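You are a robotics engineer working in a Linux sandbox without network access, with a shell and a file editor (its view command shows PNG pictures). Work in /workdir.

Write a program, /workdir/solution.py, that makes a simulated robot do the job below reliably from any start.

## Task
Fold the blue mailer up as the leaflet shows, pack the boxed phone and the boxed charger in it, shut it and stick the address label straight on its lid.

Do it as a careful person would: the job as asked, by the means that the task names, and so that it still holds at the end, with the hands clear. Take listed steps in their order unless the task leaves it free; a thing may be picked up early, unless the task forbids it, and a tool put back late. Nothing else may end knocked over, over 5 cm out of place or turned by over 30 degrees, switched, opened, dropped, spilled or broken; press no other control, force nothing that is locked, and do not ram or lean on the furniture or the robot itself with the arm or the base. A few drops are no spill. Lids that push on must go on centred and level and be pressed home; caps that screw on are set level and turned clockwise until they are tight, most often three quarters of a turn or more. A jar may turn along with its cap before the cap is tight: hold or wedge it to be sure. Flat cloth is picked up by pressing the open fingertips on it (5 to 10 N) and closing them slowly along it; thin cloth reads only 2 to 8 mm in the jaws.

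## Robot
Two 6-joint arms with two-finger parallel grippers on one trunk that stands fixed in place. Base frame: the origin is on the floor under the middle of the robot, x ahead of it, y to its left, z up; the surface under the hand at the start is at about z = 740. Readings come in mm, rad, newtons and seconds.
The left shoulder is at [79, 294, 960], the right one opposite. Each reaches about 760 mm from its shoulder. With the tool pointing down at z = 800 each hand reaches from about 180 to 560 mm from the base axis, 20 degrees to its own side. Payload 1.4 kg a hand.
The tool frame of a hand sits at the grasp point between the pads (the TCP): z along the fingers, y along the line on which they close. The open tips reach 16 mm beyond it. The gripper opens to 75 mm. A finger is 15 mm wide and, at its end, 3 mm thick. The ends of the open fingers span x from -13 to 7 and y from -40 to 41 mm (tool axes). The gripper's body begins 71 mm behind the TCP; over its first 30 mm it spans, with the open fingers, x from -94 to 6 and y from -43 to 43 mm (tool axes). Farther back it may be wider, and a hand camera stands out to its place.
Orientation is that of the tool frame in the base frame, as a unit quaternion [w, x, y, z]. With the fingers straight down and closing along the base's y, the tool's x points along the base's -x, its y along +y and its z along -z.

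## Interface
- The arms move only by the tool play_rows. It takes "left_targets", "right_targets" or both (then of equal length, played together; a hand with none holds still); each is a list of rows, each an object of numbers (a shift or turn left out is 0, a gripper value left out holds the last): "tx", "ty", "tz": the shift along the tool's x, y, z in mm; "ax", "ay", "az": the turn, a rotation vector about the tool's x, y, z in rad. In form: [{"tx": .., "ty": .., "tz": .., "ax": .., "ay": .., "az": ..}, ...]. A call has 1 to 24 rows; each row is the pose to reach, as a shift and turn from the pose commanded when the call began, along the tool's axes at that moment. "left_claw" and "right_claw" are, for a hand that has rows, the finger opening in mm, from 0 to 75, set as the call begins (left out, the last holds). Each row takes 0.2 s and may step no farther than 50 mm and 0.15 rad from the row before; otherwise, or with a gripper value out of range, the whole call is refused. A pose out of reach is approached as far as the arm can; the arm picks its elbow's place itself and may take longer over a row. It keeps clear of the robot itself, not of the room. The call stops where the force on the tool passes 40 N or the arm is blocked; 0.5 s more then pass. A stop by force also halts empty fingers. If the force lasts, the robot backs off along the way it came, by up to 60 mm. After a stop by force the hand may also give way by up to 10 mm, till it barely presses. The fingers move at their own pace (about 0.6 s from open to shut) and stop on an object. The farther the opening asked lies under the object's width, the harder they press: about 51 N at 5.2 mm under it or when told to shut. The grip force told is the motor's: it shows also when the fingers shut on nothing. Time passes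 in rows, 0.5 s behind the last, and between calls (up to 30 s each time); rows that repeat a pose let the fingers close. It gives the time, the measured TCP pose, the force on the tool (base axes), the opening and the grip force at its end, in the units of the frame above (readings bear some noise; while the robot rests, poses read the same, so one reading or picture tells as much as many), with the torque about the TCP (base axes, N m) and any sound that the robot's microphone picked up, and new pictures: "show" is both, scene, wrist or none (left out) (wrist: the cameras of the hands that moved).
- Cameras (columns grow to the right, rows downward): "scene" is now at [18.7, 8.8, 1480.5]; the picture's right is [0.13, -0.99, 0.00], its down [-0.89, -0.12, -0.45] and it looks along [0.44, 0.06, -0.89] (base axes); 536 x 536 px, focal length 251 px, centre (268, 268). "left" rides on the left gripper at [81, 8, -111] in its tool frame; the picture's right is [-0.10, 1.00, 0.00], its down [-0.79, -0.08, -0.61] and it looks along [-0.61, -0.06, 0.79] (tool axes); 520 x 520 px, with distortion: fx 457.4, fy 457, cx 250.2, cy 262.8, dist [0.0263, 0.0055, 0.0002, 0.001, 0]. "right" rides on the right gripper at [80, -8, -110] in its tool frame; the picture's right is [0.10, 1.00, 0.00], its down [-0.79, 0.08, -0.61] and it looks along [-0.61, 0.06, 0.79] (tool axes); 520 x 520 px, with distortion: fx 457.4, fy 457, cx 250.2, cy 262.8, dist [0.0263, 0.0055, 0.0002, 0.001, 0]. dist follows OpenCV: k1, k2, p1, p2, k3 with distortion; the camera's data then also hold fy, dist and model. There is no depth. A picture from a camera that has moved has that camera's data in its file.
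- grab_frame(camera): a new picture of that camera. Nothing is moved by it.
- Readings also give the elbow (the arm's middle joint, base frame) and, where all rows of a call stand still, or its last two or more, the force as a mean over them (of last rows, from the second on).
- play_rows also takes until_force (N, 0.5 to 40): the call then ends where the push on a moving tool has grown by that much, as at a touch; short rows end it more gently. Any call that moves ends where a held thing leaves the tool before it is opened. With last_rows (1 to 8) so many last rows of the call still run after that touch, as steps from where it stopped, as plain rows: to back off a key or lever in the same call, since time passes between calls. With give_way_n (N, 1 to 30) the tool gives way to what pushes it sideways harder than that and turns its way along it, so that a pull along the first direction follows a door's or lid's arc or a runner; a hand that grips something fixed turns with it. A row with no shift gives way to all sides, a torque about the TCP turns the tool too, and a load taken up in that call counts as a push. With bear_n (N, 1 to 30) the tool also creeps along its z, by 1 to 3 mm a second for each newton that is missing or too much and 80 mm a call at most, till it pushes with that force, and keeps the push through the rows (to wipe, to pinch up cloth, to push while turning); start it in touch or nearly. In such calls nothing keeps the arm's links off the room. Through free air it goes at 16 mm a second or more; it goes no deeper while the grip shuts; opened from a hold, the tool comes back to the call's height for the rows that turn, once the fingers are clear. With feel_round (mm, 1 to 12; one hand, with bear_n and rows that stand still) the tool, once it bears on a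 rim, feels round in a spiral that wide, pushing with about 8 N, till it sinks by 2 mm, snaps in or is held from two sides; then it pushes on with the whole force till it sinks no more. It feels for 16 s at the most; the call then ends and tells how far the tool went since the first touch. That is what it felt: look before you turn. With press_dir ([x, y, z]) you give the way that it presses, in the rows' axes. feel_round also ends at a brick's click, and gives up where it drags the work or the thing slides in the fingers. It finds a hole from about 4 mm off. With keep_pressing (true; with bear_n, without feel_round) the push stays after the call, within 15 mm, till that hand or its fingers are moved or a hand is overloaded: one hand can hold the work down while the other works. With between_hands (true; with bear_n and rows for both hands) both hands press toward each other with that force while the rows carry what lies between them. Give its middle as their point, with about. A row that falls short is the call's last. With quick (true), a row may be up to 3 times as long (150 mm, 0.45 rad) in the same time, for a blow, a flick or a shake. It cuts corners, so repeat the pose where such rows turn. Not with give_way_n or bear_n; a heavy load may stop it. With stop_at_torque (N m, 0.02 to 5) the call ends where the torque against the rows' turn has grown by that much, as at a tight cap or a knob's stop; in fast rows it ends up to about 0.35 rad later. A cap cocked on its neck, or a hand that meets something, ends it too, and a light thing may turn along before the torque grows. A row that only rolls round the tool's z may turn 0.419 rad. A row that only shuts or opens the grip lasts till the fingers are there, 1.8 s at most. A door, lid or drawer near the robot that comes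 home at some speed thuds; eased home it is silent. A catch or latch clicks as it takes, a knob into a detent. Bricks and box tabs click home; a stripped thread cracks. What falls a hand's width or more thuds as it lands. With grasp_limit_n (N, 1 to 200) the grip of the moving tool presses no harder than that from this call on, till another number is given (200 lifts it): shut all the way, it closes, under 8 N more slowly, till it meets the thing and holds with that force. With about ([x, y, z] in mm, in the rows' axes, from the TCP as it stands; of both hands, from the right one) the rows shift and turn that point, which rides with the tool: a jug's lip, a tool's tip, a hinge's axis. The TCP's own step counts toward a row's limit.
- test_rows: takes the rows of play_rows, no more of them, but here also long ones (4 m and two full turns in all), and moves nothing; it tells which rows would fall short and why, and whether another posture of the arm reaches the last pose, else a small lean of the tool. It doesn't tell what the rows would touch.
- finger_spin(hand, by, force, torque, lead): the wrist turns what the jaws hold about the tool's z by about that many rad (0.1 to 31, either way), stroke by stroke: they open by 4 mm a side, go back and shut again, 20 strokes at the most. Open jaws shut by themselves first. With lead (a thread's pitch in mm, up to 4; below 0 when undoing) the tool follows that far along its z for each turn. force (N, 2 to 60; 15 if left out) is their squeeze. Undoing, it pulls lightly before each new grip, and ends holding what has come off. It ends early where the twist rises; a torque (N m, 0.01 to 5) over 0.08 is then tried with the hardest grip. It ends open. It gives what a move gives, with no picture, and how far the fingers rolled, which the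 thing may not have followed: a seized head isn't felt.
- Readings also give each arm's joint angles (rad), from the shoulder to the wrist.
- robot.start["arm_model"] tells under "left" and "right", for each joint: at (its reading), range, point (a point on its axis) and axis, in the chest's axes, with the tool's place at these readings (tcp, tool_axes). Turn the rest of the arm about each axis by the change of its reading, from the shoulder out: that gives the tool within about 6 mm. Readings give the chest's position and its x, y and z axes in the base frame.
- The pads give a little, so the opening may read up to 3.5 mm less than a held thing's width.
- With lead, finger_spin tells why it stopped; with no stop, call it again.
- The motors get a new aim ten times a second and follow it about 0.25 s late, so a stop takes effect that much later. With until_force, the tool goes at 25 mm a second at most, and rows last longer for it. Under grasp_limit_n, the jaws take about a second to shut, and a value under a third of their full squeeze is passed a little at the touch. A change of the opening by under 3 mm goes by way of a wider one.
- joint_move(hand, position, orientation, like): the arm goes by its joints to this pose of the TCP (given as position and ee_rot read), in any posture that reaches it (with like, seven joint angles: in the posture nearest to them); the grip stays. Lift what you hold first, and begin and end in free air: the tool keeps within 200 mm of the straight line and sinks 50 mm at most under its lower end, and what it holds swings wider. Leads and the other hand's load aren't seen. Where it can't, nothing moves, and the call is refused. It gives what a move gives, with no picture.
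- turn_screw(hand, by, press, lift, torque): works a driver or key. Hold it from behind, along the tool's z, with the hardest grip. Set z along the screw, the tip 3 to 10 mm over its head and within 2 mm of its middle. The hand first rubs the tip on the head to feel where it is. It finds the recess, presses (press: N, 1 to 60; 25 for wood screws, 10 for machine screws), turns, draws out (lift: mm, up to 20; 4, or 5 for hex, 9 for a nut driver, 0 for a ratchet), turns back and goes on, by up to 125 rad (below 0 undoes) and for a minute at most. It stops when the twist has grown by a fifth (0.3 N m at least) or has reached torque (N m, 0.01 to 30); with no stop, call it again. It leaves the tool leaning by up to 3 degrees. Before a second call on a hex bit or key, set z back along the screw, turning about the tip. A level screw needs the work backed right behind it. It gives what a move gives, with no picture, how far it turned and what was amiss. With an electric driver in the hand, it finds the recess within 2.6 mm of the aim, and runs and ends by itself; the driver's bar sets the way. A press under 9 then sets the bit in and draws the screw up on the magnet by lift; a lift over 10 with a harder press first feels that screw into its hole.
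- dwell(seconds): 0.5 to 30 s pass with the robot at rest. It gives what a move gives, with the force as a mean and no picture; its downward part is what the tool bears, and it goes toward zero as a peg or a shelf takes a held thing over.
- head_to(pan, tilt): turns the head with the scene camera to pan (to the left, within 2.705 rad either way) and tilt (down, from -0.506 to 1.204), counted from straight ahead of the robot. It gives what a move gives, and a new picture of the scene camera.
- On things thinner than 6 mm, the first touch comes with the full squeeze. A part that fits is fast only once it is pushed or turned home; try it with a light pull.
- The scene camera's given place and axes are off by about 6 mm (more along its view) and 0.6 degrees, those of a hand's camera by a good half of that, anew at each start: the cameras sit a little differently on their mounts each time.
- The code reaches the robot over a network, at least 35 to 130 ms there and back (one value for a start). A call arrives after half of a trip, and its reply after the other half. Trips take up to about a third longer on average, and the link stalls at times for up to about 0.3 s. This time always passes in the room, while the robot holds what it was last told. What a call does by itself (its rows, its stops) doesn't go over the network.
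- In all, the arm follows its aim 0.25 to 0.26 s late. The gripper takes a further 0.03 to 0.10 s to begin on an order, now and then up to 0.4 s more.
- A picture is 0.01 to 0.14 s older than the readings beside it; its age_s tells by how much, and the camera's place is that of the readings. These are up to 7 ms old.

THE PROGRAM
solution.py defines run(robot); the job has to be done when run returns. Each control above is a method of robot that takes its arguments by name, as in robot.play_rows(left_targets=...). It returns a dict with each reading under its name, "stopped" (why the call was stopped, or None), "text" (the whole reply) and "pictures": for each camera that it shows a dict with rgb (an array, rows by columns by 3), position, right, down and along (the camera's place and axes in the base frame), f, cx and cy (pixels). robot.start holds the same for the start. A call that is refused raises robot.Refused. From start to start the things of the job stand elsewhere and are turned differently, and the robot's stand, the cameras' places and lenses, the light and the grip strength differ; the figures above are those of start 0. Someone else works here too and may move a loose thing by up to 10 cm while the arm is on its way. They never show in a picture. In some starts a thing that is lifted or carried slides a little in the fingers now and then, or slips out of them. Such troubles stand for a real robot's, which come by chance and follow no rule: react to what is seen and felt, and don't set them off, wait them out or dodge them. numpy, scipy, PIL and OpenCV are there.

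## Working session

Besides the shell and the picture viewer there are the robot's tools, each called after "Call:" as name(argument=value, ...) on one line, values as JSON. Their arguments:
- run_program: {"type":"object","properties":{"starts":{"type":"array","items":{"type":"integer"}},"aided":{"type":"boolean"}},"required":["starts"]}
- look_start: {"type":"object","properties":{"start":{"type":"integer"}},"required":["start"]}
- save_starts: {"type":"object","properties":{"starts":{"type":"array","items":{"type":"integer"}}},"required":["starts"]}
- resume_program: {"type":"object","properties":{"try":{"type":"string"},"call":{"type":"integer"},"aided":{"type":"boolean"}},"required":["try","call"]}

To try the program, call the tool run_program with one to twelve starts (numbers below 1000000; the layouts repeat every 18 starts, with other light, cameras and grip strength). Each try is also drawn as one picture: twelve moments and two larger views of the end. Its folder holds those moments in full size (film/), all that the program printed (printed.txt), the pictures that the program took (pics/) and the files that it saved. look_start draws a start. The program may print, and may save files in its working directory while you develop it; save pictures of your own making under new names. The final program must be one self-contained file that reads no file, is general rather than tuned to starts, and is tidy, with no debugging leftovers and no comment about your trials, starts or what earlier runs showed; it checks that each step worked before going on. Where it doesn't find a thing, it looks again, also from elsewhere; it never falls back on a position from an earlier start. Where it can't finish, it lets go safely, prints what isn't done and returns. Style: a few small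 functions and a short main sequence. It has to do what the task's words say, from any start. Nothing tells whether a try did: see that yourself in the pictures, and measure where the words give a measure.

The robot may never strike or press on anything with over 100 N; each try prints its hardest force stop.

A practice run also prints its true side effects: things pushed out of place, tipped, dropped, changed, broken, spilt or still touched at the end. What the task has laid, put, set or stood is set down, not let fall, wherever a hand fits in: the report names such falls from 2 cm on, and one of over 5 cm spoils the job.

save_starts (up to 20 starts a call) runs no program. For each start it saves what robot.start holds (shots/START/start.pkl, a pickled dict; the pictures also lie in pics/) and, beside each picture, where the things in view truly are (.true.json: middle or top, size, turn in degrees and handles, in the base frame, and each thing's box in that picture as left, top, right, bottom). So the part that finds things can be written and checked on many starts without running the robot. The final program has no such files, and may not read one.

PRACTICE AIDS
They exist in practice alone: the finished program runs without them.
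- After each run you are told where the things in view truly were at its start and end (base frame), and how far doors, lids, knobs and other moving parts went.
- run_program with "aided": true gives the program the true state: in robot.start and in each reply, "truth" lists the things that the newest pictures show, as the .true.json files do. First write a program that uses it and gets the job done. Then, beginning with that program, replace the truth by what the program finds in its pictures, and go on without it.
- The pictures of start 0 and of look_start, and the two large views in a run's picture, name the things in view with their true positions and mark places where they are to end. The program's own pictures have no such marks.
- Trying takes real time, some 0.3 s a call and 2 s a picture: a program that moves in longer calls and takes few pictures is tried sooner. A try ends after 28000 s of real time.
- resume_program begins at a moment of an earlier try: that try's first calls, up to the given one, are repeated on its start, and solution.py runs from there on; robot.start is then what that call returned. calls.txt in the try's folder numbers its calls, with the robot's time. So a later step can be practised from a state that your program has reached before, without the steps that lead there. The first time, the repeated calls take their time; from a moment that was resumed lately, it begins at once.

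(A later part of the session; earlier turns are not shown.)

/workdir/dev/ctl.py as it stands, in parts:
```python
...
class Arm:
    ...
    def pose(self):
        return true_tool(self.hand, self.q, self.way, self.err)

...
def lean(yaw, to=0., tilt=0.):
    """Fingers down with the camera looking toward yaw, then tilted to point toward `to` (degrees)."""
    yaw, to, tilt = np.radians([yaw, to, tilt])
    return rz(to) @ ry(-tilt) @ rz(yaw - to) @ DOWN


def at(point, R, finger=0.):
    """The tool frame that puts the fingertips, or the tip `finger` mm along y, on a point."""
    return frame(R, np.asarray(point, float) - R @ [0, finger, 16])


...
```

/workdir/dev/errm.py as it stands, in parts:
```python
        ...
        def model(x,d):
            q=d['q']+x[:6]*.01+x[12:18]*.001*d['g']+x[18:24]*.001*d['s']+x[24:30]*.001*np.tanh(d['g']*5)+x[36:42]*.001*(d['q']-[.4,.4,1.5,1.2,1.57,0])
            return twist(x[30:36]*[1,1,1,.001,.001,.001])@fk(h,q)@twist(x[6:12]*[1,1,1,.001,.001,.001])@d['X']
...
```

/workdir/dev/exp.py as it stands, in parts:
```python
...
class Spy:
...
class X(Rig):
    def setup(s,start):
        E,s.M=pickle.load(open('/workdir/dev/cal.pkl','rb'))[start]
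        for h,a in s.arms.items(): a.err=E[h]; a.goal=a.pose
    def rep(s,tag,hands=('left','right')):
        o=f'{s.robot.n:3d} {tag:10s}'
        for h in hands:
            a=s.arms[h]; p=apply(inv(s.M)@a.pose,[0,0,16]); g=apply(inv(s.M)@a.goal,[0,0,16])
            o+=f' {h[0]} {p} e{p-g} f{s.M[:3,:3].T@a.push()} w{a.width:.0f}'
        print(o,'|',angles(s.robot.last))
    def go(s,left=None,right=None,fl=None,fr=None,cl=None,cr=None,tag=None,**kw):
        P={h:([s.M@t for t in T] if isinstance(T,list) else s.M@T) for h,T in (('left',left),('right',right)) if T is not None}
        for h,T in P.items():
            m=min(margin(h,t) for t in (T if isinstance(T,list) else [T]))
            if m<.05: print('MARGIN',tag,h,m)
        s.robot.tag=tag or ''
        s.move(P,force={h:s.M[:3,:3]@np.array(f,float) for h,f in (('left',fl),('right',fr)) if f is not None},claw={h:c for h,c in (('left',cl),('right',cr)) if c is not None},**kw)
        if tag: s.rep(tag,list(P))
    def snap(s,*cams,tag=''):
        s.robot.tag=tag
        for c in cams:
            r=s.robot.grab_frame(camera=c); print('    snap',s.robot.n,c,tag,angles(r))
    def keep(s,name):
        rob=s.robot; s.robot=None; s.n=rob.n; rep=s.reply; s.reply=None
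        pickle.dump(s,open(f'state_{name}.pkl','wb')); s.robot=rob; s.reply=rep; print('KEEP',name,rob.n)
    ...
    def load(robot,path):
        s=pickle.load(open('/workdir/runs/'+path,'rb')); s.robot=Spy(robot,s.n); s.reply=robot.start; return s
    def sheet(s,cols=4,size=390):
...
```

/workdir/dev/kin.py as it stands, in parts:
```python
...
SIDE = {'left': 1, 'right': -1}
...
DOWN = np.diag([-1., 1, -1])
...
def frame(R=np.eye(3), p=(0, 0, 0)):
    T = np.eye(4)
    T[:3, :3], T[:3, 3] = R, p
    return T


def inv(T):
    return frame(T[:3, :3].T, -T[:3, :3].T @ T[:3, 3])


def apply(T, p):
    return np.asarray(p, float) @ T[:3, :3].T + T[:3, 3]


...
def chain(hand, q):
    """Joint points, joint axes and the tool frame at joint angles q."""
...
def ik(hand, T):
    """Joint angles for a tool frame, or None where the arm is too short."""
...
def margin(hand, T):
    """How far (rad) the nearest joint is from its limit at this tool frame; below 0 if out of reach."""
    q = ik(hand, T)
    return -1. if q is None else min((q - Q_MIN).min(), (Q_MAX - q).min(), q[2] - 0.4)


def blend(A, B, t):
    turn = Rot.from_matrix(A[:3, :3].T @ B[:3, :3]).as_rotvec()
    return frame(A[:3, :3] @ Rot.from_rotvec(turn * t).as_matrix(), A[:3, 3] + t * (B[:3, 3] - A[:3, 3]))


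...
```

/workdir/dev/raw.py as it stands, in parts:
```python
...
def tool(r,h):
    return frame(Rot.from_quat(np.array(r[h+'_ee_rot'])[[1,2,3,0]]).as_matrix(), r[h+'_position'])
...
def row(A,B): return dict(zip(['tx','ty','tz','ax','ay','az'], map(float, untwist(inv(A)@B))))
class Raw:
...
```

```bash
cd /workdir; grep -v "^ *File\|^    [~^a-z]" runs/006_start0/printed.txt | cut -c1-230 | head -40
```

```text
  1 pre        l [10.6 41.5 96.8] e[ 0.6  1.5 -3.2] f[-0.2 -0.2 -0.2] w0 r [-130.2  -60.4  145.9] e[-0.2 -0.4 -4.1] f[-0.2  0.1  1.6] w75 | M[376, 36, 741] 4 t0 
  3 l          l [ 8.6 40.2  9.3] e[-1.4  0.2 -2.7] f[-0.2  0.1  0.8] w0 | M[376, 36, 741] 4 t0 
  4 hold       l [ 8.8 42.4  5.7] e[-1.2  2.4  2.7] f[  0.5  -1.8 -15.1] w0 | M[376, 36, 741] 4 t0 
KEEP hold 4
  5 vert       r [-131.   -42.5   49.1] e[-3.  -2.5 -0.9] f[-0.2  0.1  0.9] w0 | M[376, 36, 741] 4 t0 
   ! 7 ['right hand out of reach, approached as far as the arm can: row 1 (row 1: the arm would meet the other arm; short by 11.0 mm and 0.017 rad)']
  7 vert       r [-125.3  -43.2    7.3] e[-1.3 -3.2 -2.7] f[-0.1  0.5  2.8] w0 | M[376, 36, 741] 4 t0 
  8 down       r [-125.5  -43.1    1.2] e[-3.5 -3.1  1.2] f[ 0.3  0.3 -2. ] w0 | M[376, 36, 741] 4 t0 
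   ! 9 ['right hand out of reach, approached as far as the arm can: row 1 (row 1: the arm would meet the other arm; short by 9.0 mm and 0.035 rad)']
  9 in         r [-124.3  -43.     1.3] e[-12.3  -3.    1.3] f[ 3.   0.1 -1.4] w0 | M[376, 36, 741] 4 t0 
   ! 10 ['right hand out of reach, approached as far as the arm can: row 1 (row 1: the arm would meet the other arm; short by 16.0 mm and 0.035 rad)']
 10 up         r [-124.5  -43.3    0.8] e[-13.2  -3.3  -2.2] f[2.8 0.4 3.4] w0 | M[376, 36, 741] 4 t0 
   ! 11 ['right hand out of reach, approached as far as the arm can: row 2 (row 2: the arm would meet the other arm; short by 4.0 mm and 0.0 rad)']
 11 up         r [-124.5  -43.3    0.8] e[-14.5  -3.3  -7.2] f[2.5 0.4 6. ] w0 | M[376, 36, 741] 4 t0 
   ! 12 ['right hand out of reach, approached as far as the arm can: row 3 (row 3: the arm would meet the other arm; short by 4.0 mm and 0.0 rad)']
 12 up         r [-124.5  -43.3    0.8] e[-16.5  -3.3 -15.2] f[ 2.   0.4 10.4] w0 | M[376, 36, 741] 4 t0 
 15 out        r [-155.3  -52.7   15.2] e[-20.3 -12.7 -34.8] f[ 0.7  2.2 22.1] w0 | M[376, 36, 741] 4 t0 
   ! 16 ["right hand out of reach, approached as far as the arm can: row 2 (row 2: the arm would meet the robot's body; short by 2.0 mm and 0.052 rad)"]
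 16 r45c       r [-161.7  -53.4   12.1] e[-33.7 -13.4 -37.9] f[37.8 -1.8 10.2] w0 | M[376, 36, 741] 4 t0 
   ! 17 ["right hand out of reach, approached as far as the arm can: row 1 (row 1: the arm would meet the robot's body; short by 9.0 mm and 0.017 rad)"]
Traceback (most recent call last):
Refused: row 1 steps farther than a row can; nothing moved
```

View /workdir/runs/006_start0/film.png

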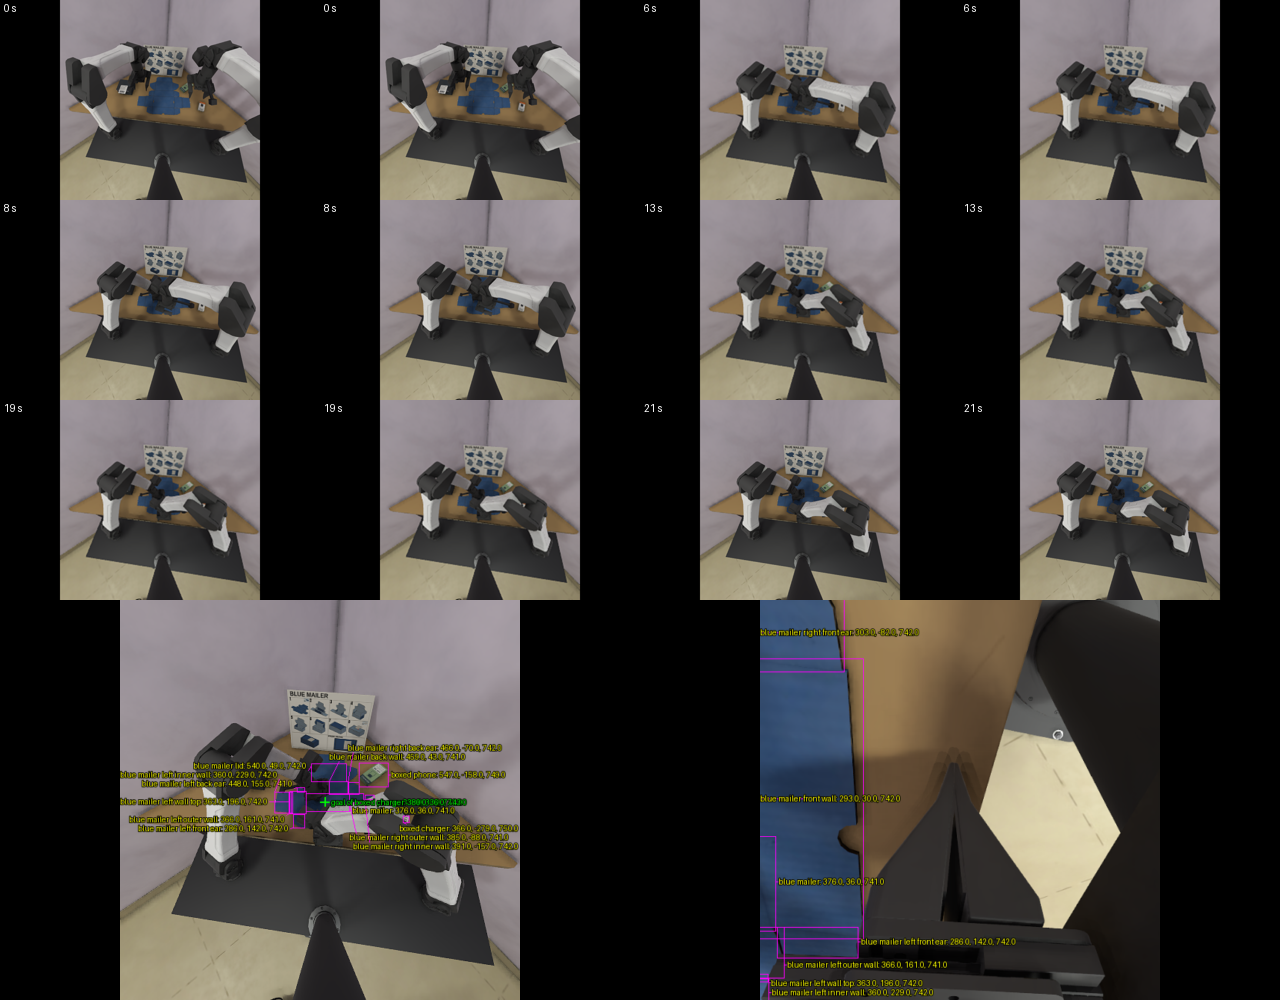

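```bash
cd /workdir
cat > solution.py <<'EOF'
import sys; sys.path.insert(0,'/workdir/dev')
from raw import *; from ctl import lean, at
import time
def run(robot):
    b=Raw(robot); rng=np.random.default_rng(0); out=[]
    b.go('park',left=frame(DOWN,[280,330,1000]),right=frame(DOWN,[280,-330,1000]))
    t0=time.time()
    for cfg,(yaw,to,tilt,claw) in enumerate([(-90,0,0,0),(0,-90,30,0),(-60,-60,40,75),(40,0,0,75)]):
        L=at([380,50,880],lean(yaw,to,tilt))
        b.go('l',left=L,left_claw=claw,right=frame(DOWN,[280,-330,1000]),right_claw=claw,hold=2)
        n=0
        while n<45:
            R=lean(rng.uniform(-60,130),rng.uniform(0,180),rng.uniform(0,45))
            a=rng.uniform(-2.7,-0.5); d=np.array([np.cos(a),np.sin(a),0]); z=rng.uniform(-50,70)
            P=[at(np.array([380,50,880+z])+d*s,R) for s in np.linspace(260,30,24)]
            if min(margin('right',T) for T in P)<.1: continue
            r=robot.test_rows(right_targets=[row(b.cmd['right'],T) for T in P]); n+=1
            out.append(dict(L=b.cmd['left'],Lm=tool(b.r,'left'),claw=claw,P=P,text=r['text']))
            if n<3 and cfg==0: print(r)
    print(time.time()-t0)
    pickle.dump(out,open('probe.pkl','wb'))
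EOF
```

```text
(no output)
```

Call:
run_program(starts=[0])

```text
start 0: the program ran to its end; ended at 33 s after 185 calls; force stops 0; side effects: none; picture: runs/007_start0/film.png
truly, at the start (base frame, mm): blue mailer middle [376.0, 36.0, 741.0], turned -86.0 degrees; boxed phone middle [547.0, -158.0, 749.0], turned 46.0 degrees; blue mailer inside top [380.0, 37.0, 743.0], turned -86.0 degrees; boxed charger middle [366.0, -279.0, 750.0], turned 77.0 degrees; address label middle [414.0, 384.0, 815.0], turned -90.0 degrees; blue mailer left wall top middle [363.0, 196.0, 741.0], turned to -0.0 degrees (shut 90.0, open 0.0); blue mailer left outer wall middle [366.0, 161.0, 741.0], turned to -0.0 degrees (shut 90.0, open 0.0); blue mailer left inner wall middle [360.0, 229.0, 741.0], turned to -0.0 degrees (shut 90.0, open 0.0); blue mailer left front ear middle [286.0, 142.0, 741.0], turned to -0.0 degrees (shut 90.0, open 0.0); blue mailer left back ear middle [448.0, 155.0, 741.0], turned to 0.0 degrees (shut 90.0, open 0.0); blue mailer front wall middle [293.0, 30.0, 741.0], turned to 0.0 degrees (shut 90.0, open 0.0); blue mailer right front ear middle [303.0, -82.0, 741.0], turned to -0.0 degrees (shut 90.0, open 0.0); blue mailer back wall middle [459.0, 43.0, 741.0], turned to -0.0 degrees (shut 90.0, open 0.0); blue mailer left lid wing middle [531.0, 154.0, 741.0], turned to 0.0 degrees (shut 90.0, open 0.0); label feeder middle [457.0, 384.0, 777.0], turned -90.0 degrees; blue mailer right inner wall middle [391.0, -157.0, 741.0], turned to -0.0 degrees (shut 90.0, open 0.0)
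truly, at the end (base frame, mm): blue mailer middle [376.0, 36.0, 741.0], turned -86.0 degrees; boxed phone middle [547.0, -158.0, 749.0], turned 46.0 degrees; blue mailer inside top [380.0, 37.0, 743.0], turned -86.0 degrees; boxed charger middle [366.0, -279.0, 750.0], turned 77.0 degrees; address label middle [414.0, 384.0, 815.0], turned -90.0 degrees; blue mailer back wall middle [459.0, 43.0, 741.0], turned to -0.0 degrees (shut 90.0, open 0.0); blue mailer front wall middle [293.0, 30.0, 741.0], turned to 0.0 degrees (shut 90.0, open 0.0); blue mailer left outer wall middle [366.0, 161.0, 741.0], turned to -0.0 degrees (shut 90.0, open 0.0); blue mailer left back ear middle [448.0, 155.0, 741.0], turned to 0.0 degrees (shut 90.0, open 0.0); blue mailer left front ear middle [286.0, 142.0, 741.0], turned to -0.0 degrees (shut 90.0, open 0.0); blue mailer right outer wall middle [385.0, -88.0, 741.0], turned to -0.0 degrees (shut 90.0, open 0.0); blue mailer left wall top middle [363.0, 196.0, 741.0], turned to -0.0 degrees (shut 90.0, open 0.0); blue mailer right back ear middle [466.0, -70.0, 741.0], turned to 0.0 degrees (shut 90.0, open 0.0); blue mailer right front ear middle [303.0, -82.0, 741.0], turned to -0.0 degrees (shut 90.0, open 0.0); blue mailer lid middle [540.0, 49.0, 741.0], turned to -0.0 degrees (shut 90.0, open 0.0); blue mailer right wall top middle [388.0, -123.0, 741.0], turned to -0.0 degrees (shut 90.0, open 0.0)
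truly, parts that move: blue mailer left wall top turns from 90 (shut) to 0 (open) degrees: -0 at the start, -0 to -0 on the way, -0 at the end; blue mailer left outer wall turns from 90 (shut) to 0 (open) degrees: -0 at the start, -0 to -0 on the way, -0 at the end; blue mailer left inner wall turns from 90 (shut) to 0 (open) degrees: -0 at the start, -0 to -0 on the way, -0 at the end; blue mailer left front ear turns from 90 (shut) to 0 (open) degrees: -0 at the start, -0 to -0 on the way, -0 at the end; blue mailer left back ear turns from 90 (shut) to 0 (open) degrees: 0 at the start, 0 to 0 on the way, 0 at the end; blue mailer front wall turns from 90 (shut) to 0 (open) degrees: 0 at the start, 0 to 0 on the way, 0 at the end; blue mailer right front ear turns from 90 (shut) to 0 (open) degrees: -0 at the start, -0 to -0 on the way, -0 at the end; blue mailer back wall turns from 90 (shut) to 0 (open) degrees: -0 at the start, -0 to -0 on the way, -0 at the end
{'stopped': None, 'text': 'right hand would fall short: row 12, 13, 14, 15, 16, 17, 18, 19, 20, 21, 22, 23, 24 (row 12: the arm would meet the other arm; short by 7.0 mm and 0.0 rad; no clear posture reaches the last pose from here)', 'right hand would fall short': 'row 12, 13, 14, 15, 16, 17, 18, 19, 20, 21, 22, 23, 24 (row 12: the arm would meet the other arm; short by 7.0 mm and 0.0 rad; no clear posture reaches the last pose from here)', 'pictures': {}}
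{'stopped': None, 'text': 'every row is in reach', 'every row is in reach': '', 'pictures': {}}
52.19076371192932
```

```bash
cd /workdir; cat > dev/geo.py <<'EOF'
import sys; sys.path.insert(0,'/workdir/dev')
from ctl import *
from scipy.spatial import cKDTree, ConvexHull
def skin(V,step=5.):
    V=np.array(V,float); out=[]
    for s in ConvexHull(V).simplices:
        a,b,c=V[s]; n=int(max(np.linalg.norm(a-b),np.linalg.norm(a-c),np.linalg.norm(b-c))/step)+1
        out+=[a+(b-a)*i/n+(c-a)*j/n for i in range(n+1) for j in range(n+1-i)]
    out=np.array(out); _,i=np.unique(np.round(out/step*1.5),axis=0,return_index=True); return np.r_[out[i],V]
def box(x,y,z): return [(a,b,c) for a in x for b in y for c in z]
def cyl(c0,c1,r):
    c0,c1=np.array(c0,float),np.array(c1,float); d=(c1-c0)/np.linalg.norm(c1-c0); u=np.cross(d,[.3,.5,.8]); u/=np.linalg.norm(u); v=np.cross(d,u)
    return [c+r*(np.cos(a)*u+np.sin(a)*v) for c in (c0,c1) for a in np.arange(12)*np.pi/6]
FING=np.r_[skin(box((-6,6),(0,3),(16,))+box((-40,6),(0,10),(-25,))),skin(box((-40,6),(0,10),(-25,))+box((-70,6),(0,24),(-62,))),skin(box((-90,6),(0,24),(-71,-62)))]
BODY=skin(box((-94,6),(-43,43),(-71,-101))); MOT=skin(cyl([-44,0,-100],[-44,0,-195],30))
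CAM={h:skin(box((72,105),(8*s-14,8*s+14),(-138,-105))) for h,s in SIDE.items()}; STALK=skin(box((-20,80),(-4,4),(-128,-120)))
def parts(h,T,w):
    q=ik(h,T); P,A,_=chain(h,q)
    d={'fing':apply(T,np.r_[FING+[0,w/2,0],(FING+[0,w/2,0])*[1,-1,1]]),'body':apply(T,BODY),'mot':apply(T,MOT),'cam':apply(T,CAM[h]),'stalk':apply(T,STALK)}
    d['w5']=skin(cyl(P[4]-A[4]*10,P[4]+A[4]*70,30),8); d['w4']=skin(cyl(P[3]-A[3]*35,P[3]+A[3]*35,30),8)
    d['fore']=skin(cyl(P[3],P[3]+(P[2]-P[3])*.6,30),10)
    return d
def dist(A,B):
    out=[]
    for a in A:
        t=cKDTree(A[a])
        for b in B: out.append((t.query(B[b],distance_upper_bound=150)[0].min(),a,b))
    return sorted(out)
if __name__=='__main__':
    import pickle,re,collections
    D=pickle.load(open('/workdir/runs/007_start0/probe.pkl','rb')); S=collections.defaultdict(list)
    for d in D:
        m=re.search(r'\(row (\d+): (.*?); short by ([\d.]+) mm and ([\d.]+)',d['text'])
        A=parts('left',d['Lm'],d['claw'])
        if not m: r=dist(A,parts('right',d['P'][-1],d['claw'])); S['free',r[0][1],r[0][2]].append(round(r[0][0])); continue
        k=int(m[1])-1
        if 'other arm' not in m[2] or k==0: S[m[2],k==0].append(k); continue
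        T=blend(d['P'][k],d['P'][k-1],min(1,float(m[3])/10))
        r=dist(A,parts('right',T,d['claw'])); S[r[0][1],r[0][2]].append(round(min(r[0][0],999)))
    for k in sorted(S,key=str): print(k,sorted(S[k]))
EOF
time python3 dev/geo.py
```

```text
("the arm would meet the robot's body", True) [0, 0, 0, 0, 0, 0, 0, 0, 0, 0, 0, 0, 0, 0, 0]
('body', 'body') [0, 0, 0, 0, 0, 0, 0, 0, 0, 1, 1, 1, 1, 1, 1, 1, 1, 2, 3, 3, 4, 5, 7, 12, 14, 16, 19, 19, 24, 29, 31]
('body', 'fing') [0, 0, 0, 0, 0, 1, 1, 1, 1, 1, 1, 7, 18, 23, 33]
('body', 'stalk') [0]
('cam', 'body') [0, 1, 1, 27, 46]
('cam', 'fing') [0, 0]
('cam', 'mot') [0, 1, 10]
('fing', 'body') [0, 0, 0, 0, 1, 1, 1, 1, 1, 1, 1, 8, 9, 35]
('fing', 'fing') [0, 0, 0, 0, 0, 0, 0, 1, 1, 24]
('free', 'body', 'body') [0, 0, 0, 0, 1, 1, 1, 1, 1, 11, 17, 23, 26]
('free', 'body', 'fing') [0, 0, 0, 0, 0, 0, 0, 1, 1, 1, 1, 1, 1, 2, 2, 2, 4, 5, 7, 8, 8, 12, 14, 19, 27, 29, 30, 38]
('free', 'body', 'stalk') [1]
('free', 'cam', 'body') [0]
('free', 'fing', 'body') [0]
('free', 'fing', 'fing') [0, 0, 0, 0, 0, 0, 0, 1, 1, 1, 1, 4, 10, 17, 18, 27, 29, 32, 33, 35, 38, 40]
('free', 'mot', 'cam') [1, 2]
('free', 'stalk', 'body') [0, 0, 1]
('mot', 'cam') [1]
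('mot', 'fing') [14]
('stalk', 'body') [1]
('stalk', 'fing') [0, 1]
('the arm would meet the other arm', True) [0]
('w5', 'body') [0, 1, 4, 12, 25]
('w5', 'fing') [12]
('w5', 'w4') [33]
real	0m49.552s
user	0m49.652s
sys	0m0.080s
```

```bash
cd /workdir; cat > dev/clr.py <<'EOF'
import sys; sys.path.insert(0,'/workdir/dev')
from ctl import *
import pickle,re
from scipy.optimize import least_squares
np.set_printoptions(precision=1,suppress=True,linewidth=200)
D=pickle.load(open('/workdir/runs/007_start0/probe.pkl','rb')); B=[];Fr=[]
for d in D:
    m=re.search(r'\(row (\d+): (.*?); short by ([\d.]+) mm and ([\d.]+)',d['text'])
    if not m: Fr.append((d['Lm'],d['P'][-1],d['claw'])); continue
    k=int(m[1])-1
    if 'other arm' in m[2] and k>0: B.append((d['Lm'],blend(d['P'][k],d['P'][k-1],min(1,float(m[3])/10)),d['claw'],m[3],m[4]))
print([(b[3],b[4]) for b in B][:30])
def pts(h,T):
    P,A,_=chain(h,ik(h,T)); return [P[2],P[3],P[4],apply(T,[-44,0,-131]),T[:3,3]]
def seg(a,b,n=25): return a+(b-a)*np.linspace(0,1,n)[:,None]
def sd(a,b): return np.linalg.norm(a[:,None]-b[None],axis=-1).min()
def table(L,R):
    a,b=pts('left',L),pts('right',R)
    return [sd(seg(a[i],a[i+1]),seg(b[j],b[j+1])) for i in range(4) for j in range(4)]
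TB=np.array([table(*b[:2]) for b in B]); TF=np.array([table(*b[:2]) for b in Fr])
print(np.r_[TB,TF].min(0).reshape(4,4)); print(np.sort(np.r_[TB,TF],0)[4].reshape(4,4))
for z in (-166,-131,-110,-90,-70,-50):
    f=lambda S:np.sort([sd(seg(apply(L,[-44,0,-166]),apply(L,[-44,0,z])),seg(apply(R,[-44,0,-166]),apply(R,[-44,0,z]))) for L,R,*_ in S])
    print(z,f(B)[::6],f(Fr)[:8])
for b,t in list(zip(B,TB))[::3]:
    print(b[2],t[[5,6,7,9,10,11,13,14,15]],apply(inv(b[0])@b[1],[-44,0,-86]),apply(inv(b[1])@b[0],[-44,0,-86]))
EOF
python3 dev/clr.py
```

```text
[('7.0', '0.0'), ('5.0', '0.0'), ('8.0', '0.0'), ('9.0', '0.0'), ('8.0', '0.0'), ('12.0', '0.0'), ('6.0', '0.0'), ('5.0', '0.0'), ('12.0', '0.0'), ('10.0', '0.0'), ('4.0', '0.0'), ('13.0', '0.0'), ('7.0', '0.0'), ('12.0', '0.0'), ('13.0', '0.0'), ('9.0', '0.0'), ('5.0', '0.0'), ('12.0', '0.0'), ('11.0', '0.0'), ('5.0', '0.0'), ('7.0', '0.0'), ('7.0', '0.0'), ('13.0', '0.0'), ('7.0', '0.0'), ('11.0', '0.0'), ('8.0', '0.0'), ('4.0', '0.0'), ('9.0', '0.0'), ('5.0', '0.0'), ('6.0', '0.0')]
[[ 73.7  73.7 105.  121.2]
 [123.3 120.2 109.7  94.1]
 [129.  106.1  98.2  75.9]
 [140.  103.9  84.1  23.2]]
[[126.7 123.1 126.1 129.8]
 [132.1 123.4 117.5 114.1]
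 [141.7 117.3 104.1  94.3]
 [143.9 114.2  95.1  38.5]]
-166 [122.1 125.7 130.1 131.8 137.3 138.8 140.5 142.3 144.4 145.5 146.7 150.7 154.4 158.7 168.9 210.2] [120.8 124.7 130.2 133.3 135.1 140.1 140.7 142.8]
-131 [100.  109.3 113.8 117.1 119.6 122.9 124.5 125.8 129.2 131.3 132.3 136.4 141.4 144.6 147.1 182.2] [ 98.2 101.1 101.9 109.4 114.8 116.8 117.  119.3]
-110 [ 87.5  96.3 100.9 107.3 109.5 111.9 115.2 119.8 122.  124.5 127.3 129.4 132.2 139.1 145.4 174.1] [ 81.2  85.4  88.4  97.  101.7 103.3 103.9 104.1]
-90 [ 74.7  83.2  91.5  95.4  98.6 102.1 108.1 113.  115.3 117.6 120.3 125.1 128.  135.6 142.  171.8] [62.8 73.8 75.8 85.4 87.5 88.5 90.  90.3]
-70 [ 61.2  70.4  79.7  84.4  86.5  94.7  99.8 107.1 109.2 111.3 114.3 122.3 125.5 131.4 138.3 169.6] [45.5 62.9 63.5 73.2 73.5 73.5 73.9 76.5]
-50 [ 49.2  58.6  66.   74.1  76.1  87.   89.9  98.3 102.4 105.7 111.6 119.1 123.1 126.8 137.3 167.3] [28.9 51.7 53.2 56.3 58.  58.1 58.2 59.7]
0 [177.9 158.8 148.6 184.5 160.  139.5 196.8 167.9 139.5] [-177.8   13.8 -148. ] [-117.1  -35.3   37.9]
0 [134.9 125.6 125.6 134.5 118.7 118.1 136.9 118.7 118.1] [-130.9  -45.9  -84.8] [-129.3   22.5  -42.7]
0 [140.8 142.  150.1 140.6 140.2 141.1 141.5 140.2 141.1] [-168.2   61.8  -66.5] [ -20.4  137.1 -102.4]
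0 [144.2 150.8 159.1 144.2 146.1 148.4 145.7 146.1 148.4] [-131.4  120.3  -65.6] [  -1.8  139.8 -120.5]
0 [135.7 145.7 158.8 138.7 142.  147.3 141.7 142.  147.3] [-153.1  -97.5  -54.7] [-103.9  131.2 -125.9]
0 [142.4 144.6 153.4 142.  141.4 140.4 142.3 141.4 132.3] [-168.5   59.3  -59.1] [  94.3   15.  -105.8]
0 [145.6 135.4 127.9 140.6 122.7 101.8 140.6 122.7  55.1] [-134.3   23.2  -68.2] [ 18.9  60.  -47.8]
0 [147.5 155.1 168.3 147.4 148.  153.9 147.4 148.  146.5] [-149.3   99.2  -38. ] [  93.    51.2 -129.1]
0 [141.9 123.  114.  150.9 125.2 106.3 166.3 136.2 106.3] [-138.3  -33.8 -153.1] [-83.3  49.   16.9]
0 [123.4 115.9 115.9 120.7 104.1 101.9 121.1 104.1  80.1] [-69.2 -76.6 -75.5] [-63.2 -74.  -58.2]
0 [138.9 136.  136.2 138.8 131.5 131.5 142.6 131.5 131.5] [-164.2  -27.6  -88.6] [-94.4 110.3 -63.4]
0 [125.9 120.1 120.1 123.8 109.2 108.3 124.4 109.2 107.8] [-124.1  -36.6  -74.2] [-79.2  77.  -59.2]
0 [148.2 167.3 165.8 145.5 144.9 137.9 145.5 136.5  82.8] [-114.    55.5  -14.5] [ 29.   88.  -80.9]
0 [142.2 139.2 139.2 158.8 140.4 132.4 162.6 139.7  99.1] [   9.2 -104.2  -97.5] [-107.5  -69.3  -15.4]
0 [140.2 140.2 140.8 139.7 129.2 129.2 136.9 116.6  73.3] [ 53.9 -55.8 -67.6] [-97.7 -99.7 -71.6]
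0 [139.9 141.5 143.2 142.6 132.1 132.1 140.6 120.8  76.2] [ 46.7 -70.  -66. ] [ -80.8 -108.9  -68.2]
75 [170.4 170.4 173.5 147.1 144.7 145.  134.2 116.  108.3] [-86.5 -43.4  10.9] [-153.3  -24.6 -109.1]
75 [145.1 136.5 136.5 153.8 135.7 128.4 159.1 136.2 114.7] [ -68.8 -110.9 -106. ] [-108.2  -65.6  -16. ]
75 [136.8 134.7 135.1 120.4 111.  111.  120.2 104.2  91.4] [-88.  -42.4 -33.8] [-124.2    4.3  -87.2]
75 [130.8 119.2 119.2 125.2 104.9 103.3 125.2 104.2  67.9] [-65.1 -68.5 -71.5] [-99.  -32.9 -50.8]
75 [140.8 121.8 120.6 135.9 110.1 101.5 135.9 110.1  67.8] [-83.  -63.5 -85.2] [-96.7  -6.9 -33.8]
75 [165.  144.2 120.7 169.4 144.6 104.2 181.  151.6  56.1] [  46.5  -76.1 -141.8] [-44.7  67.1  26.2]
75 [137.7 130.8 130.8 144.1 131.2 131.2 158.5 138.8 107. ] [  79.9    8.3 -136.9] [-104.8 -102.9  -25. ]
75 [129.6 138.4 150.7 130.  131.4 135.5 128.6 121.   85.4] [  19.7 -107.1  -42.5] [   7.7  116.7 -119.5]
75 [180.4 181.8 188.9 177.2 176.6 177.7 166.8 152.  142.6] [120.9 -31.8 -46.1] [-179.5 -105.  -106.5]
75 [120.2 109.7 109.7 124.3 109.7 109.7 137.9 115.2 103.6] [  12.3  -79.6 -124.3] [-121.6   35.9  -25.4]
75 [164.5 150.1 150.1 163.  142.9 139.8 159.  131.9  90.5] [ 64.3 -47.7 -86.7] [-139.2   37.7  -26.6]
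75 [134.3 137.3 144.3 129.3 127.1 127.6 121.9 104.6  63.5] [ 38.5 -67.1 -41.2] [-59.8 113.5 -99.4]
75 [132.5 147.8 159.3 132.6 136.4 140.5 130.5 120.1  65.3] [   3.7 -106.7  -25.4] [  57.    76.6 -121.3]
75 [123.4 116.7 116.7 124.6 116.1 116.1 134.4 118.4 117.6] [  15.7  -93.2 -115.8] [-144.2  -44.6  -52.8]
75 [136.5 133.  132.9 137.2 131.6 126.4 145.3 130.8  69.4] [  62.9  -67.8 -104.5] [ -1.9 117.  -56. ]
```

```bash
cd /workdir
cat > solution.py <<'EOF'
import sys; sys.path.insert(0,'/workdir/dev')
from exp import *
def run(robot):
    x=X(Spy(robot)); x.setup('start0')
    H=lean(-90,-90,35)
    x.go(left=at([10,-20,100],H),right=at([30,-240,150],lean(0)),cl=0,cr=75,tag='pre')
    x.go(left=at([10,-20,12],H),step=15,tag='l',settle=1)
    x.go(left=at([10,-20,3],H),fl=[0,0,-12],step=4,tag='hold',show='scene')
    x.keep('hold')
    for name,tilt,claw in (('vert',0,0),('r45c',45,0),('r45o',45,75),('r65o',65,75)):
        R=lean(0,90,tilt); f=-(claw/2+1.5 if claw else 0)
        P=lambda a,z: at([30,-a,z],R,f)
        x.go(right=P(236,60),cr=claw,tag=name)
        x.go(right=P(233,10),step=10,tag=name,settle=1)
        x.go(right=P(231,0),fr=[0,0,-1.5],step=3,tag='down')
        x.go(right=P(222,0),fr=[0,3,-1.5],step=3,tag='in')
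        for z in (0,4,10,20):
            x.go(right=P(222-z/4,z),fr=[0,3,0],step=2,tag='up')
        x.snap('right','left',tag=name)
        x.go(right=[P(240,20),P(240,60)],step=10,tag='out')
    x.sheet()
EOF
```

```text
(no output)
```

Call:
run_program(starts=[0], aided=true)

```text
start 0: the program crashed; ended at 54 s after 43 calls; force stops 0; side effects: none; picture: runs/008_start0/film.png
truly, at the start (base frame, mm): blue mailer middle [376.0, 36.0, 741.0], turned -86.0 degrees; boxed phone middle [547.0, -158.0, 749.0], turned 46.0 degrees; blue mailer inside top [380.0, 37.0, 743.0], turned -86.0 degrees; boxed charger middle [366.0, -279.0, 750.0], turned 77.0 degrees; address label middle [414.0, 384.0, 815.0], turned -90.0 degrees; blue mailer left wall top middle [363.0, 196.0, 741.0], turned to -0.0 degrees (shut 90.0, open 0.0); blue mailer left outer wall middle [366.0, 161.0, 741.0], turned to -0.0 degrees (shut 90.0, open 0.0); blue mailer left inner wall middle [360.0, 229.0, 741.0], turned to -0.0 degrees (shut 90.0, open 0.0); blue mailer left front ear middle [286.0, 142.0, 741.0], turned to -0.0 degrees (shut 90.0, open 0.0); blue mailer left back ear middle [448.0, 155.0, 741.0], turned to 0.0 degrees (shut 90.0, open 0.0); blue mailer front wall middle [293.0, 30.0, 741.0], turned to 0.0 degrees (shut 90.0, open 0.0); blue mailer right front ear middle [303.0, -82.0, 741.0], turned to -0.0 degrees (shut 90.0, open 0.0); blue mailer back wall middle [459.0, 43.0, 741.0], turned to -0.0 degrees (shut 90.0, open 0.0); blue mailer left lid wing middle [531.0, 154.0, 741.0], turned to 0.0 degrees (shut 90.0, open 0.0); label feeder middle [457.0, 384.0, 777.0], turned -90.0 degrees; blue mailer right inner wall middle [391.0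, -157.0, 741.0], turned to -0.0 degrees (shut 90.0, open 0.0)
truly, at the end (base frame, mm): blue mailer middle [376.0, 35.0, 742.0], turned -85.0 degrees; boxed phone middle [547.0, -158.0, 749.0], turned 46.0 degrees; blue mailer inside top [380.0, 36.0, 743.0], turned -85.0 degrees; boxed charger middle [366.0, -279.0, 750.0], turned 77.0 degrees; blue mailer right inner wall middle [391.0, -158.0, 743.0], turned to 0.9 degrees (shut 90.0, open 0.0); blue mailer back wall middle [459.0, 42.0, 742.0], turned to 0.0 degrees (shut 90.0, open 0.0); blue mailer right wall top middle [389.0, -124.0, 742.0], turned to 0.7 degrees (shut 90.0, open 0.0); blue mailer front wall middle [294.0, 29.0, 742.0], turned to 0.0 degrees (shut 90.0, open 0.0); blue mailer right outer wall middle [386.0, -89.0, 742.0], turned to 0.1 degrees (shut 90.0, open 0.0); blue mailer right back ear middle [466.0, -70.0, 742.0], turned to 0.0 degrees (shut 90.0, open 0.0); blue mailer right front ear middle [304.0, -83.0, 742.0], turned to 0.0 degrees (shut 90.0, open 0.0); blue mailer left outer wall middle [366.0, 160.0, 742.0], turned to 0.0 degrees (shut 90.0, open 0.0); blue mailer left back ear middle [448.0, 154.0, 742.0], turned to 0.0 degrees (shut 90.0, open 0.0); blue mailer left front ear middle [286.0, 141.0, 742.0], turned to 0.0 degrees (shut 90.0, open 0.0); blue mailer lid middle [540.0, 49.0, 742.0], turned to -0.0 degrees (shut 90.0, open 0.0); blue mailer left wall top middle [363.0, 195.0, 742.0], turned to -0.0 degrees (shut 90.0, open 0.0)
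truly, parts that move: blue mailer left wall top turns from 90 (shut) to 0 (open) degrees: -0 at the start, -0 to -0 on the way, -0 at the end; blue mailer left outer wall turns from 90 (shut) to 0 (open) degrees: -0 at the start, -0 to -0 on the way, 0 at the end; blue mailer left inner wall turns from 90 (shut) to 0 (open) degrees: -0 at the start, -0 to -0 on the way, -0 at the end; blue mailer left front ear turns from 90 (shut) to 0 (open) degrees: -0 at the start, -0 to -0 on the way, 0 at the end; blue mailer left back ear turns from 90 (shut) to 0 (open) degrees: 0 at the start, 0 to 0 on the way, 0 at the end; blue mailer front wall turns from 90 (shut) to 0 (open) degrees: 0 at the start, 0 to 0 on the way, 0 at the end; blue mailer right front ear turns from 90 (shut) to 0 (open) degrees: -0 at the start, -0 to -0 on the way, 0 at the end; blue mailer back wall turns from 90 (shut) to 0 (open) degrees: -0 at the start, -0 to -0 on the way, 0 at the end
 741] 4 t0 
 35 up         r [  28.7 -197.3   30. ] e[-1.3 -3.8 -1.5] f[-0.2  4.4 -0.6] w75 | M[376, 36, 741] 4 t0 
 36 up         r [  28.7 -197.3   32.6] e[-1.3 -5.3 -4.9] f[-0.5  4.8 -0.8] w75 | M[376, 36, 741] 4 t0 ro=1
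 37 up         r [  28.6 -196.    42.1] e[-1.4 -6.5 -5.5] f[-0.5  4.8 -0.3] w75 | M[376, 36, 741] 4 t0 ro=2 rt=4 ri=3
    snap 38 right r45o M[376, 36, 741] 4 t0 ro=2 rt=4 ri=3
    snap 39 left r45o M[376, 36, 741] 4 t0 ro=2 rt=4 ri=3
 40 out        r [  28.9 -215.3   86.3] e[-1.1 -2.9 -1.3] f[0.3 0.2 0.6] w75 | M[376, 36, 741] 4 t0 rt=1 ri=1
   ! 41 ['the right forearm leant on something, up to 14 N', 'stops so far: 1', 'stopped in row 4 (right hand): the arm was blocked; the commanded pose is now the measured one']
 41 r65o       r [  27.3 -212.9   94.7] e[-2.7  6.6 -0.7] f[-0.4 -8.7 15.1] w75 | M[376, 35, 742] 5 t0 rt=1 ri=1
   ! 42 ['stops so far: 1']
Traceback (most recent call last):
  File "solution.py", line 14, in run
    x.go(right=P(233,10),step=10,tag=name,settle=1)
    ~~~~^^^^^^^^^^^^^^^^^^^^^^^^^^^^^^^^^^^^^^^^^^^
  File "/workdir/dev/exp.py", line 38, in go
    s.move(P,force={h:s.M[:3,:3]@np.array(f,float) for h,f in (('left',fl),('right',fr)) if f is not None},claw={h:c for h,c in (('left',cl),('right',cr)) if c is not None},**kw)
    ~~~~~~^^^^^^^^^^^^^^^^^^^^^^^^^^^^^^^^^^^^^^^^^^^^^^^^^^^^^^^^^^^^^^^^^^^^^^^^^^^^^^^^^^^^^^^^^^^^^^^^^^^^^^^^^^^^^^^^^^^^^^^^^^^^^^^^^^^^^^^^^^^^^^^^^^^^^^^^^^^^^^^^^^^^^^^^
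  File "/workdir/dev/ctl.py", line 140, in move
    self.play({hand: [self.arms[hand].mend(force.get(hand, np.zeros(3)))] for hand in paths}, show=show if k == settle - 1 else 'none')
    ~~~~~~~~~^^^^^^^^^^^^^^^^^^^^^^^^^^^^^^^^^^^^^^^^^^^^^^^^^^^^^^^^^^^^^^^^^^^^^^^^^^^^^^^^^^^^^^^^^^^^^^^^^^^^^^^^^^^^^^^^^^^^^^^^^^
  File "/workdir/dev/ctl.py", line 107, in play
    self.reply = self.robot.play_rows(**rows, **options)
                 ~~~~~~~~~~~~~~~~~~~~^^^^^^^^^^^^^^^^^^^
  File "/workdir/dev/exp.py", line 9, in f
    r=getattr(s.r,name)(**kw); s.n+=1
Refused: row 1 steps farther than a row can; nothing moved
```

```bash
cd /workdir; cat > dev/last.sh <<'EOF'
#!/bin/bash
d=$(ls -d /workdir/runs/*/ | sort | tail -1); echo $d; cut -c1-${1:-220} $d/printed.txt
EOF
chmod +x dev/last.sh; dev/last.sh
```

```text
/workdir/runs/008_start0/
  1 pre        l [ 12.2 -18.5  98. ] e[ 2.2  1.5 -2. ] f[-0.1 -0.9 -0.7] w0 r [  29.8 -242.3  146.6] e[-0.2 -2.3 -3.4] f[0.1 0.3 2. ] w75 | M[376, 36, 741] 4 t0 
  3 l          l [ 10.  -19.7  11. ] e[-0.   0.3 -1. ] f[-0.4 -0.1  0.4] w0 | M[376, 36, 741] 4 t0 
  4 hold       l [  8.2 -17.3   5.7] e[-1.8  2.7  2.7] f[  0.3  -1.8 -13.7] w0 | M[376, 36, 741] 4 t0 
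KEEP hold 4
  5 vert       r [  27.3 -236.8   59.2] e[-2.7 -0.8 -0.8] f[-0.1  0.2  0.6] w0 | M[376, 36, 741] 4 t0 
  7 vert       r [  28.2 -232.3    7.9] e[-1.8  0.7 -2.1] f[0.3 0.1 0.4] w0 | M[376, 36, 741] 4 t0 
  8 down       r [  31.6 -231.4    1.3] e[ 1.6 -0.4  1.3] f[-0.3  0.2 -3.6] w0 | M[376, 36, 741] 4 t0 
  9 in         r [  30.6 -225.3    1.4] e[ 0.6 -3.3  1.4] f[-0.2  3.1 -2.6] w0 | M[376, 36, 741] 4 t0 
 10 up         r [  30.5 -225.3    2.3] e[ 0.5 -3.3  2.3] f[-0.1  3.2 -1.8] w0 | M[376, 36, 741] 4 t0 
 11 up         r [  30.7 -225.1    3.9] e[ 0.7 -4.1 -0.1] f[0.  3.6 0.7] w0 | M[376, 36, 741] 4 t0 
 12 up         r [  30.9 -224.8    8.9] e[ 0.9 -5.3 -1.1] f[-0.1  3.8  1.3] w0 | M[376, 36, 741] 4 t0 ro=1 rt=2 ri=2
 13 up         r [  30.4 -223.1   19.3] e[ 0.4 -6.1 -0.7] f[-0.1  3.9  1.4] w0 | M[376, 36, 741] 4 t0 ro=3 rt=5 ri=5
    snap 14 right vert M[376, 36, 741] 4 t0 ro=3 rt=5 ri=5
    snap 15 left vert M[376, 36, 741] 4 t0 ro=3 rt=5 ri=5
 16 out        r [  31.1 -244.2   60.7] e[ 1.1 -4.2  0.7] f[-0.   0.7  1. ] w0 | M[376, 36, 741] 4 t0 ri=1
 17 r45c       r [  30.2 -235.3   60.6] e[0.2 0.7 0.6] f[ 0.4 -0.7  1.2] w0 | M[376, 36, 741] 5 t0 ri=1
   ! 18 ['the right forearm leant on something, up to 4 N']
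 19 r45c       r [  29.5 -232.6    9.1] e[-0.5  0.4 -0.9] f[0.5 0.5 0. ] w0 | M[376, 36, 741] 5 t0 ri=1
 20 down       r [  34.4 -234.1    1.7] e[ 4.4 -3.1  1.7] f[-0.   1.5 -2.2] w0 | M[376, 36, 741] 5 t0 ri=1
 21 in         r [  30.8 -225.6    2.1] e[ 0.8 -3.6  2.1] f[ 0.1  5.1 -3.5] w0 | M[376, 36, 741] 4 t0 
 22 up         r [  30.  -225.7    2.6] e[-0.  -3.7  2.6] f[ 0.2  5.3 -2.3] w0 | M[376, 36, 741] 4 t0 
 23 up         r [  30.1 -225.4    2.8] e[ 0.1 -4.4 -1.2] f[-0.7  4.9 -1.6] w0 | M[376, 36, 741] 4 t0 
 24 up         r [  30.1 -225.1    6.6] e[ 0.1 -5.6 -3.4] f[-1.   4.9 -1. ] w0 | M[376, 36, 741] 4 t0 ro=1 rt=1 ri=1
 25 up         r [  29.9 -222.8   20.5] e[-0.1 -5.8  0.5] f[-0.6  5.3 -1.6] w0 | M[376, 36, 741] 4 t0 ro=2 rt=7 ri=7
    snap 26 right r45c M[376, 36, 741] 4 t0 ro=2 rt=7 ri=7
    snap 27 left r45c M[376, 36, 741] 4 t0 ro=2 rt=7 ri=7
   ! 28 ['the right forearm leant on something, up to 11 N']
 28 out        r [  21.2 -237.9   55.8] e[-8.8  2.1 -4.2] f[ 1.9 -1.3  1.2] w0 | M[376, 36, 741] 4 t0 ri=1
 29 r45o       r [  30.4 -208.7   84.3] e[ 0.4 -0.3 -3.3] f[ 0.6  0.4 -0. ] w75 | M[376, 36, 741] 4 t0 ri=1
 31 r45o       r [  28.9 -205.3   34.7] e[-1.1  0.1 -2.9] f[-0.1  0.2  0.4] w75 | M[376, 36, 741] 4 t0 ri=1
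 32 down       r [  28.8 -204.7   28.7] e[-1.2 -1.3  1.1] f[ 0.4  1.  -1.8] w75 | M[376, 36, 741] 4 t0 ri=1
 33 in         r [  30.  -197.6   29.4] e[-0.  -3.2  1.8] f[ 0.5  5.  -3. ] w75 | M[376, 36, 741] 4 t0 
 34 up         r [  29.7 -197.5   29.7] e[-0.3 -3.1  2.2] f[ 0.2  4.6 -1.1] w75 | M[376, 36, 741] 4 t0 
 35 up         r [  28.7 -197.3   30. ] e[-1.3 -3.8 -1.5] f[-0.2  4.4 -0.6] w75 | M[376, 36, 741] 4 t0 
 36 up         r [  28.7 -197.3   32.6] e[-1.3 -5.3 -4.9] f[-0.5  4.8 -0.8] w75 | M[376, 36, 741] 4 t0 ro=1
 37 up         r [  28.6 -196.    42.1] e[-1.4 -6.5 -5.5] f[-0.5  4.8 -0.3] w75 | M[376, 36, 741] 4 t0 ro=2 rt=4 ri=3
    snap 38 right r45o M[376, 36, 741] 4 t0 ro=2 rt=4 ri=3
    snap 39 left r45o M[376, 36, 741] 4 t0 ro=2 rt=4 ri=3
 40 out        r [  28.9 -215.3   86.3] e[-1.1 -2.9 -1.3] f[0.3 0.2 0.6] w75 | M[376, 36, 741] 4 t0 rt=1 ri=1
   ! 41 ['the right forearm leant on something, up to 14 N', 'stops so far: 1', 'stopped in row 4 (right hand): the arm was blocked; the commanded pose is now the measured one']
 41 r65o       r [  27.3 -212.9   94.7] e[-2.7  6.6 -0.7] f[-0.4 -8.7 15.1] w75 | M[376, 35, 742] 5 t0 rt=1 ri=1
   ! 42 ['stops so far: 1']
Traceback (most recent call last):
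  File "solution.py", line 14, in run
    x.go(right=P(233,10),step=10,tag=name,settle=1)
    ~~~~^^^^^^^^^^^^^^^^^^^^^^^^^^^^^^^^^^^^^^^^^^^
  File "/workdir/dev/exp.py", line 38, in go
    s.move(P,force={h:s.M[:3,:3]@np.array(f,float) for h,f in (('left',fl),('right',fr)) if f is not None},claw={h:c for h,c in (('left',cl),('right',cr)) if c is not None},**kw)
    ~~~~~~^^^^^^^^^^^^^^^^^^^^^^^^^^^^^^^^^^^^^^^^^^^^^^^^^^^^^^^^^^^^^^^^^^^^^^^^^^^^^^^^^^^^^^^^^^^^^^^^^^^^^^^^^^^^^^^^^^^^^^^^^^^^^^^^^^^^^^^^^^^^^^^^^^^^^^^^^^^^^^^^^^^^^^^^
  File "/workdir/dev/ctl.py", line 140, in move
    self.play({hand: [self.arms[hand].mend(force.get(hand, np.zeros(3)))] for hand in paths}, show=show if k == settle - 1 else 'none')
    ~~~~~~~~~^^^^^^^^^^^^^^^^^^^^^^^^^^^^^^^^^^^^^^^^^^^^^^^^^^^^^^^^^^^^^^^^^^^^^^^^^^^^^^^^^^^^^^^^^^^^^^^^^^^^^^^^^^^^^^^^^^^^^^^^^^
  File "/workdir/dev/ctl.py", line 107, in play
    self.reply = self.robot.play_rows(**rows, **options)
                 ~~~~~~~~~~~~~~~~~~~~^^^^^^^^^^^^^^^^^^^
  File "/workdir/dev/exp.py", line 9, in f
    r=getattr(s.r,name)(**kw); s.n+=1
Refused: row 1 steps farther than a row can; nothing moved
```

```bash
cd /workdir
cat > solution.py <<'EOF'
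import sys; sys.path.insert(0,'/workdir/dev')
from exp import *
def run(robot):
    x=X(Spy(robot)); x.setup('start0')
    H=lean(-90,-100,35)
    x.go(left=at([30,70,100],H),right=at([-124,-60,150],lean(90)),cl=0,cr=0,tag='pre')
    x.go(left=at([30,70,12],H),step=15,settle=1)
    x.go(left=at([30,70,3],H),fl=[0,0,-12],step=4,tag='hold',show='scene')
    R=lean(90,90,15)
    P=lambda a,z: at([-51.6-a,-50,z],R)
    def arc(phi):
        a=np.radians(phi)
        if phi<=45: return P(63*np.cos(a)+2,63*np.sin(a))
        if phi<=90: return P(63*np.cos(a)+3+(phi-45)/45*2,44.5)
        return P(44.5*np.cos(a)+4.5*np.sin(a),44.5*np.sin(a)-1.5*np.cos(a))
    x.go(right=P(73,10),step=15,settle=1)
    x.go(right=P(71,0),fr=[0,0,-1.5],step=3,tag='down')
    x.go(right=P(63,0),fr=[3,0,-1.5],step=3,tag='in')
    for phi in (8,16,30,45):
        x.go(right=arc(phi),fr=[3*np.cos(np.radians(phi)),0,1-3*np.sin(np.radians(phi))],step=3,tag=f'a{phi}')
    for phi in (60,75,90): x.go(right=arc(phi),fr=[1,0,0],step=4,tag=f'a{phi}')
    x.snap('scene','left')
    x.keep('f90')
    for top in (90,110,130,150,170):
        x.go(right=[arc(p) for p in range(80,top+1,10)],step=5,tag=f'to{top}',settle=1)
        for p in range(top-15,top-75,-15): x.go(right=arc(max(p,46)),step=5,tag=f' back{p}')
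        x.go(right=P(75,44),step=8,tag='off')
        x.robot.dwell(seconds=5); x.rep('5s',[])
    x.robot.dwell(seconds=30); x.rep('35s',[])
    x.robot.dwell(seconds=30); x.rep('65s',[])
    x.snap('scene','left')
    x.sheet()
EOF
```

```text
(no output)
```

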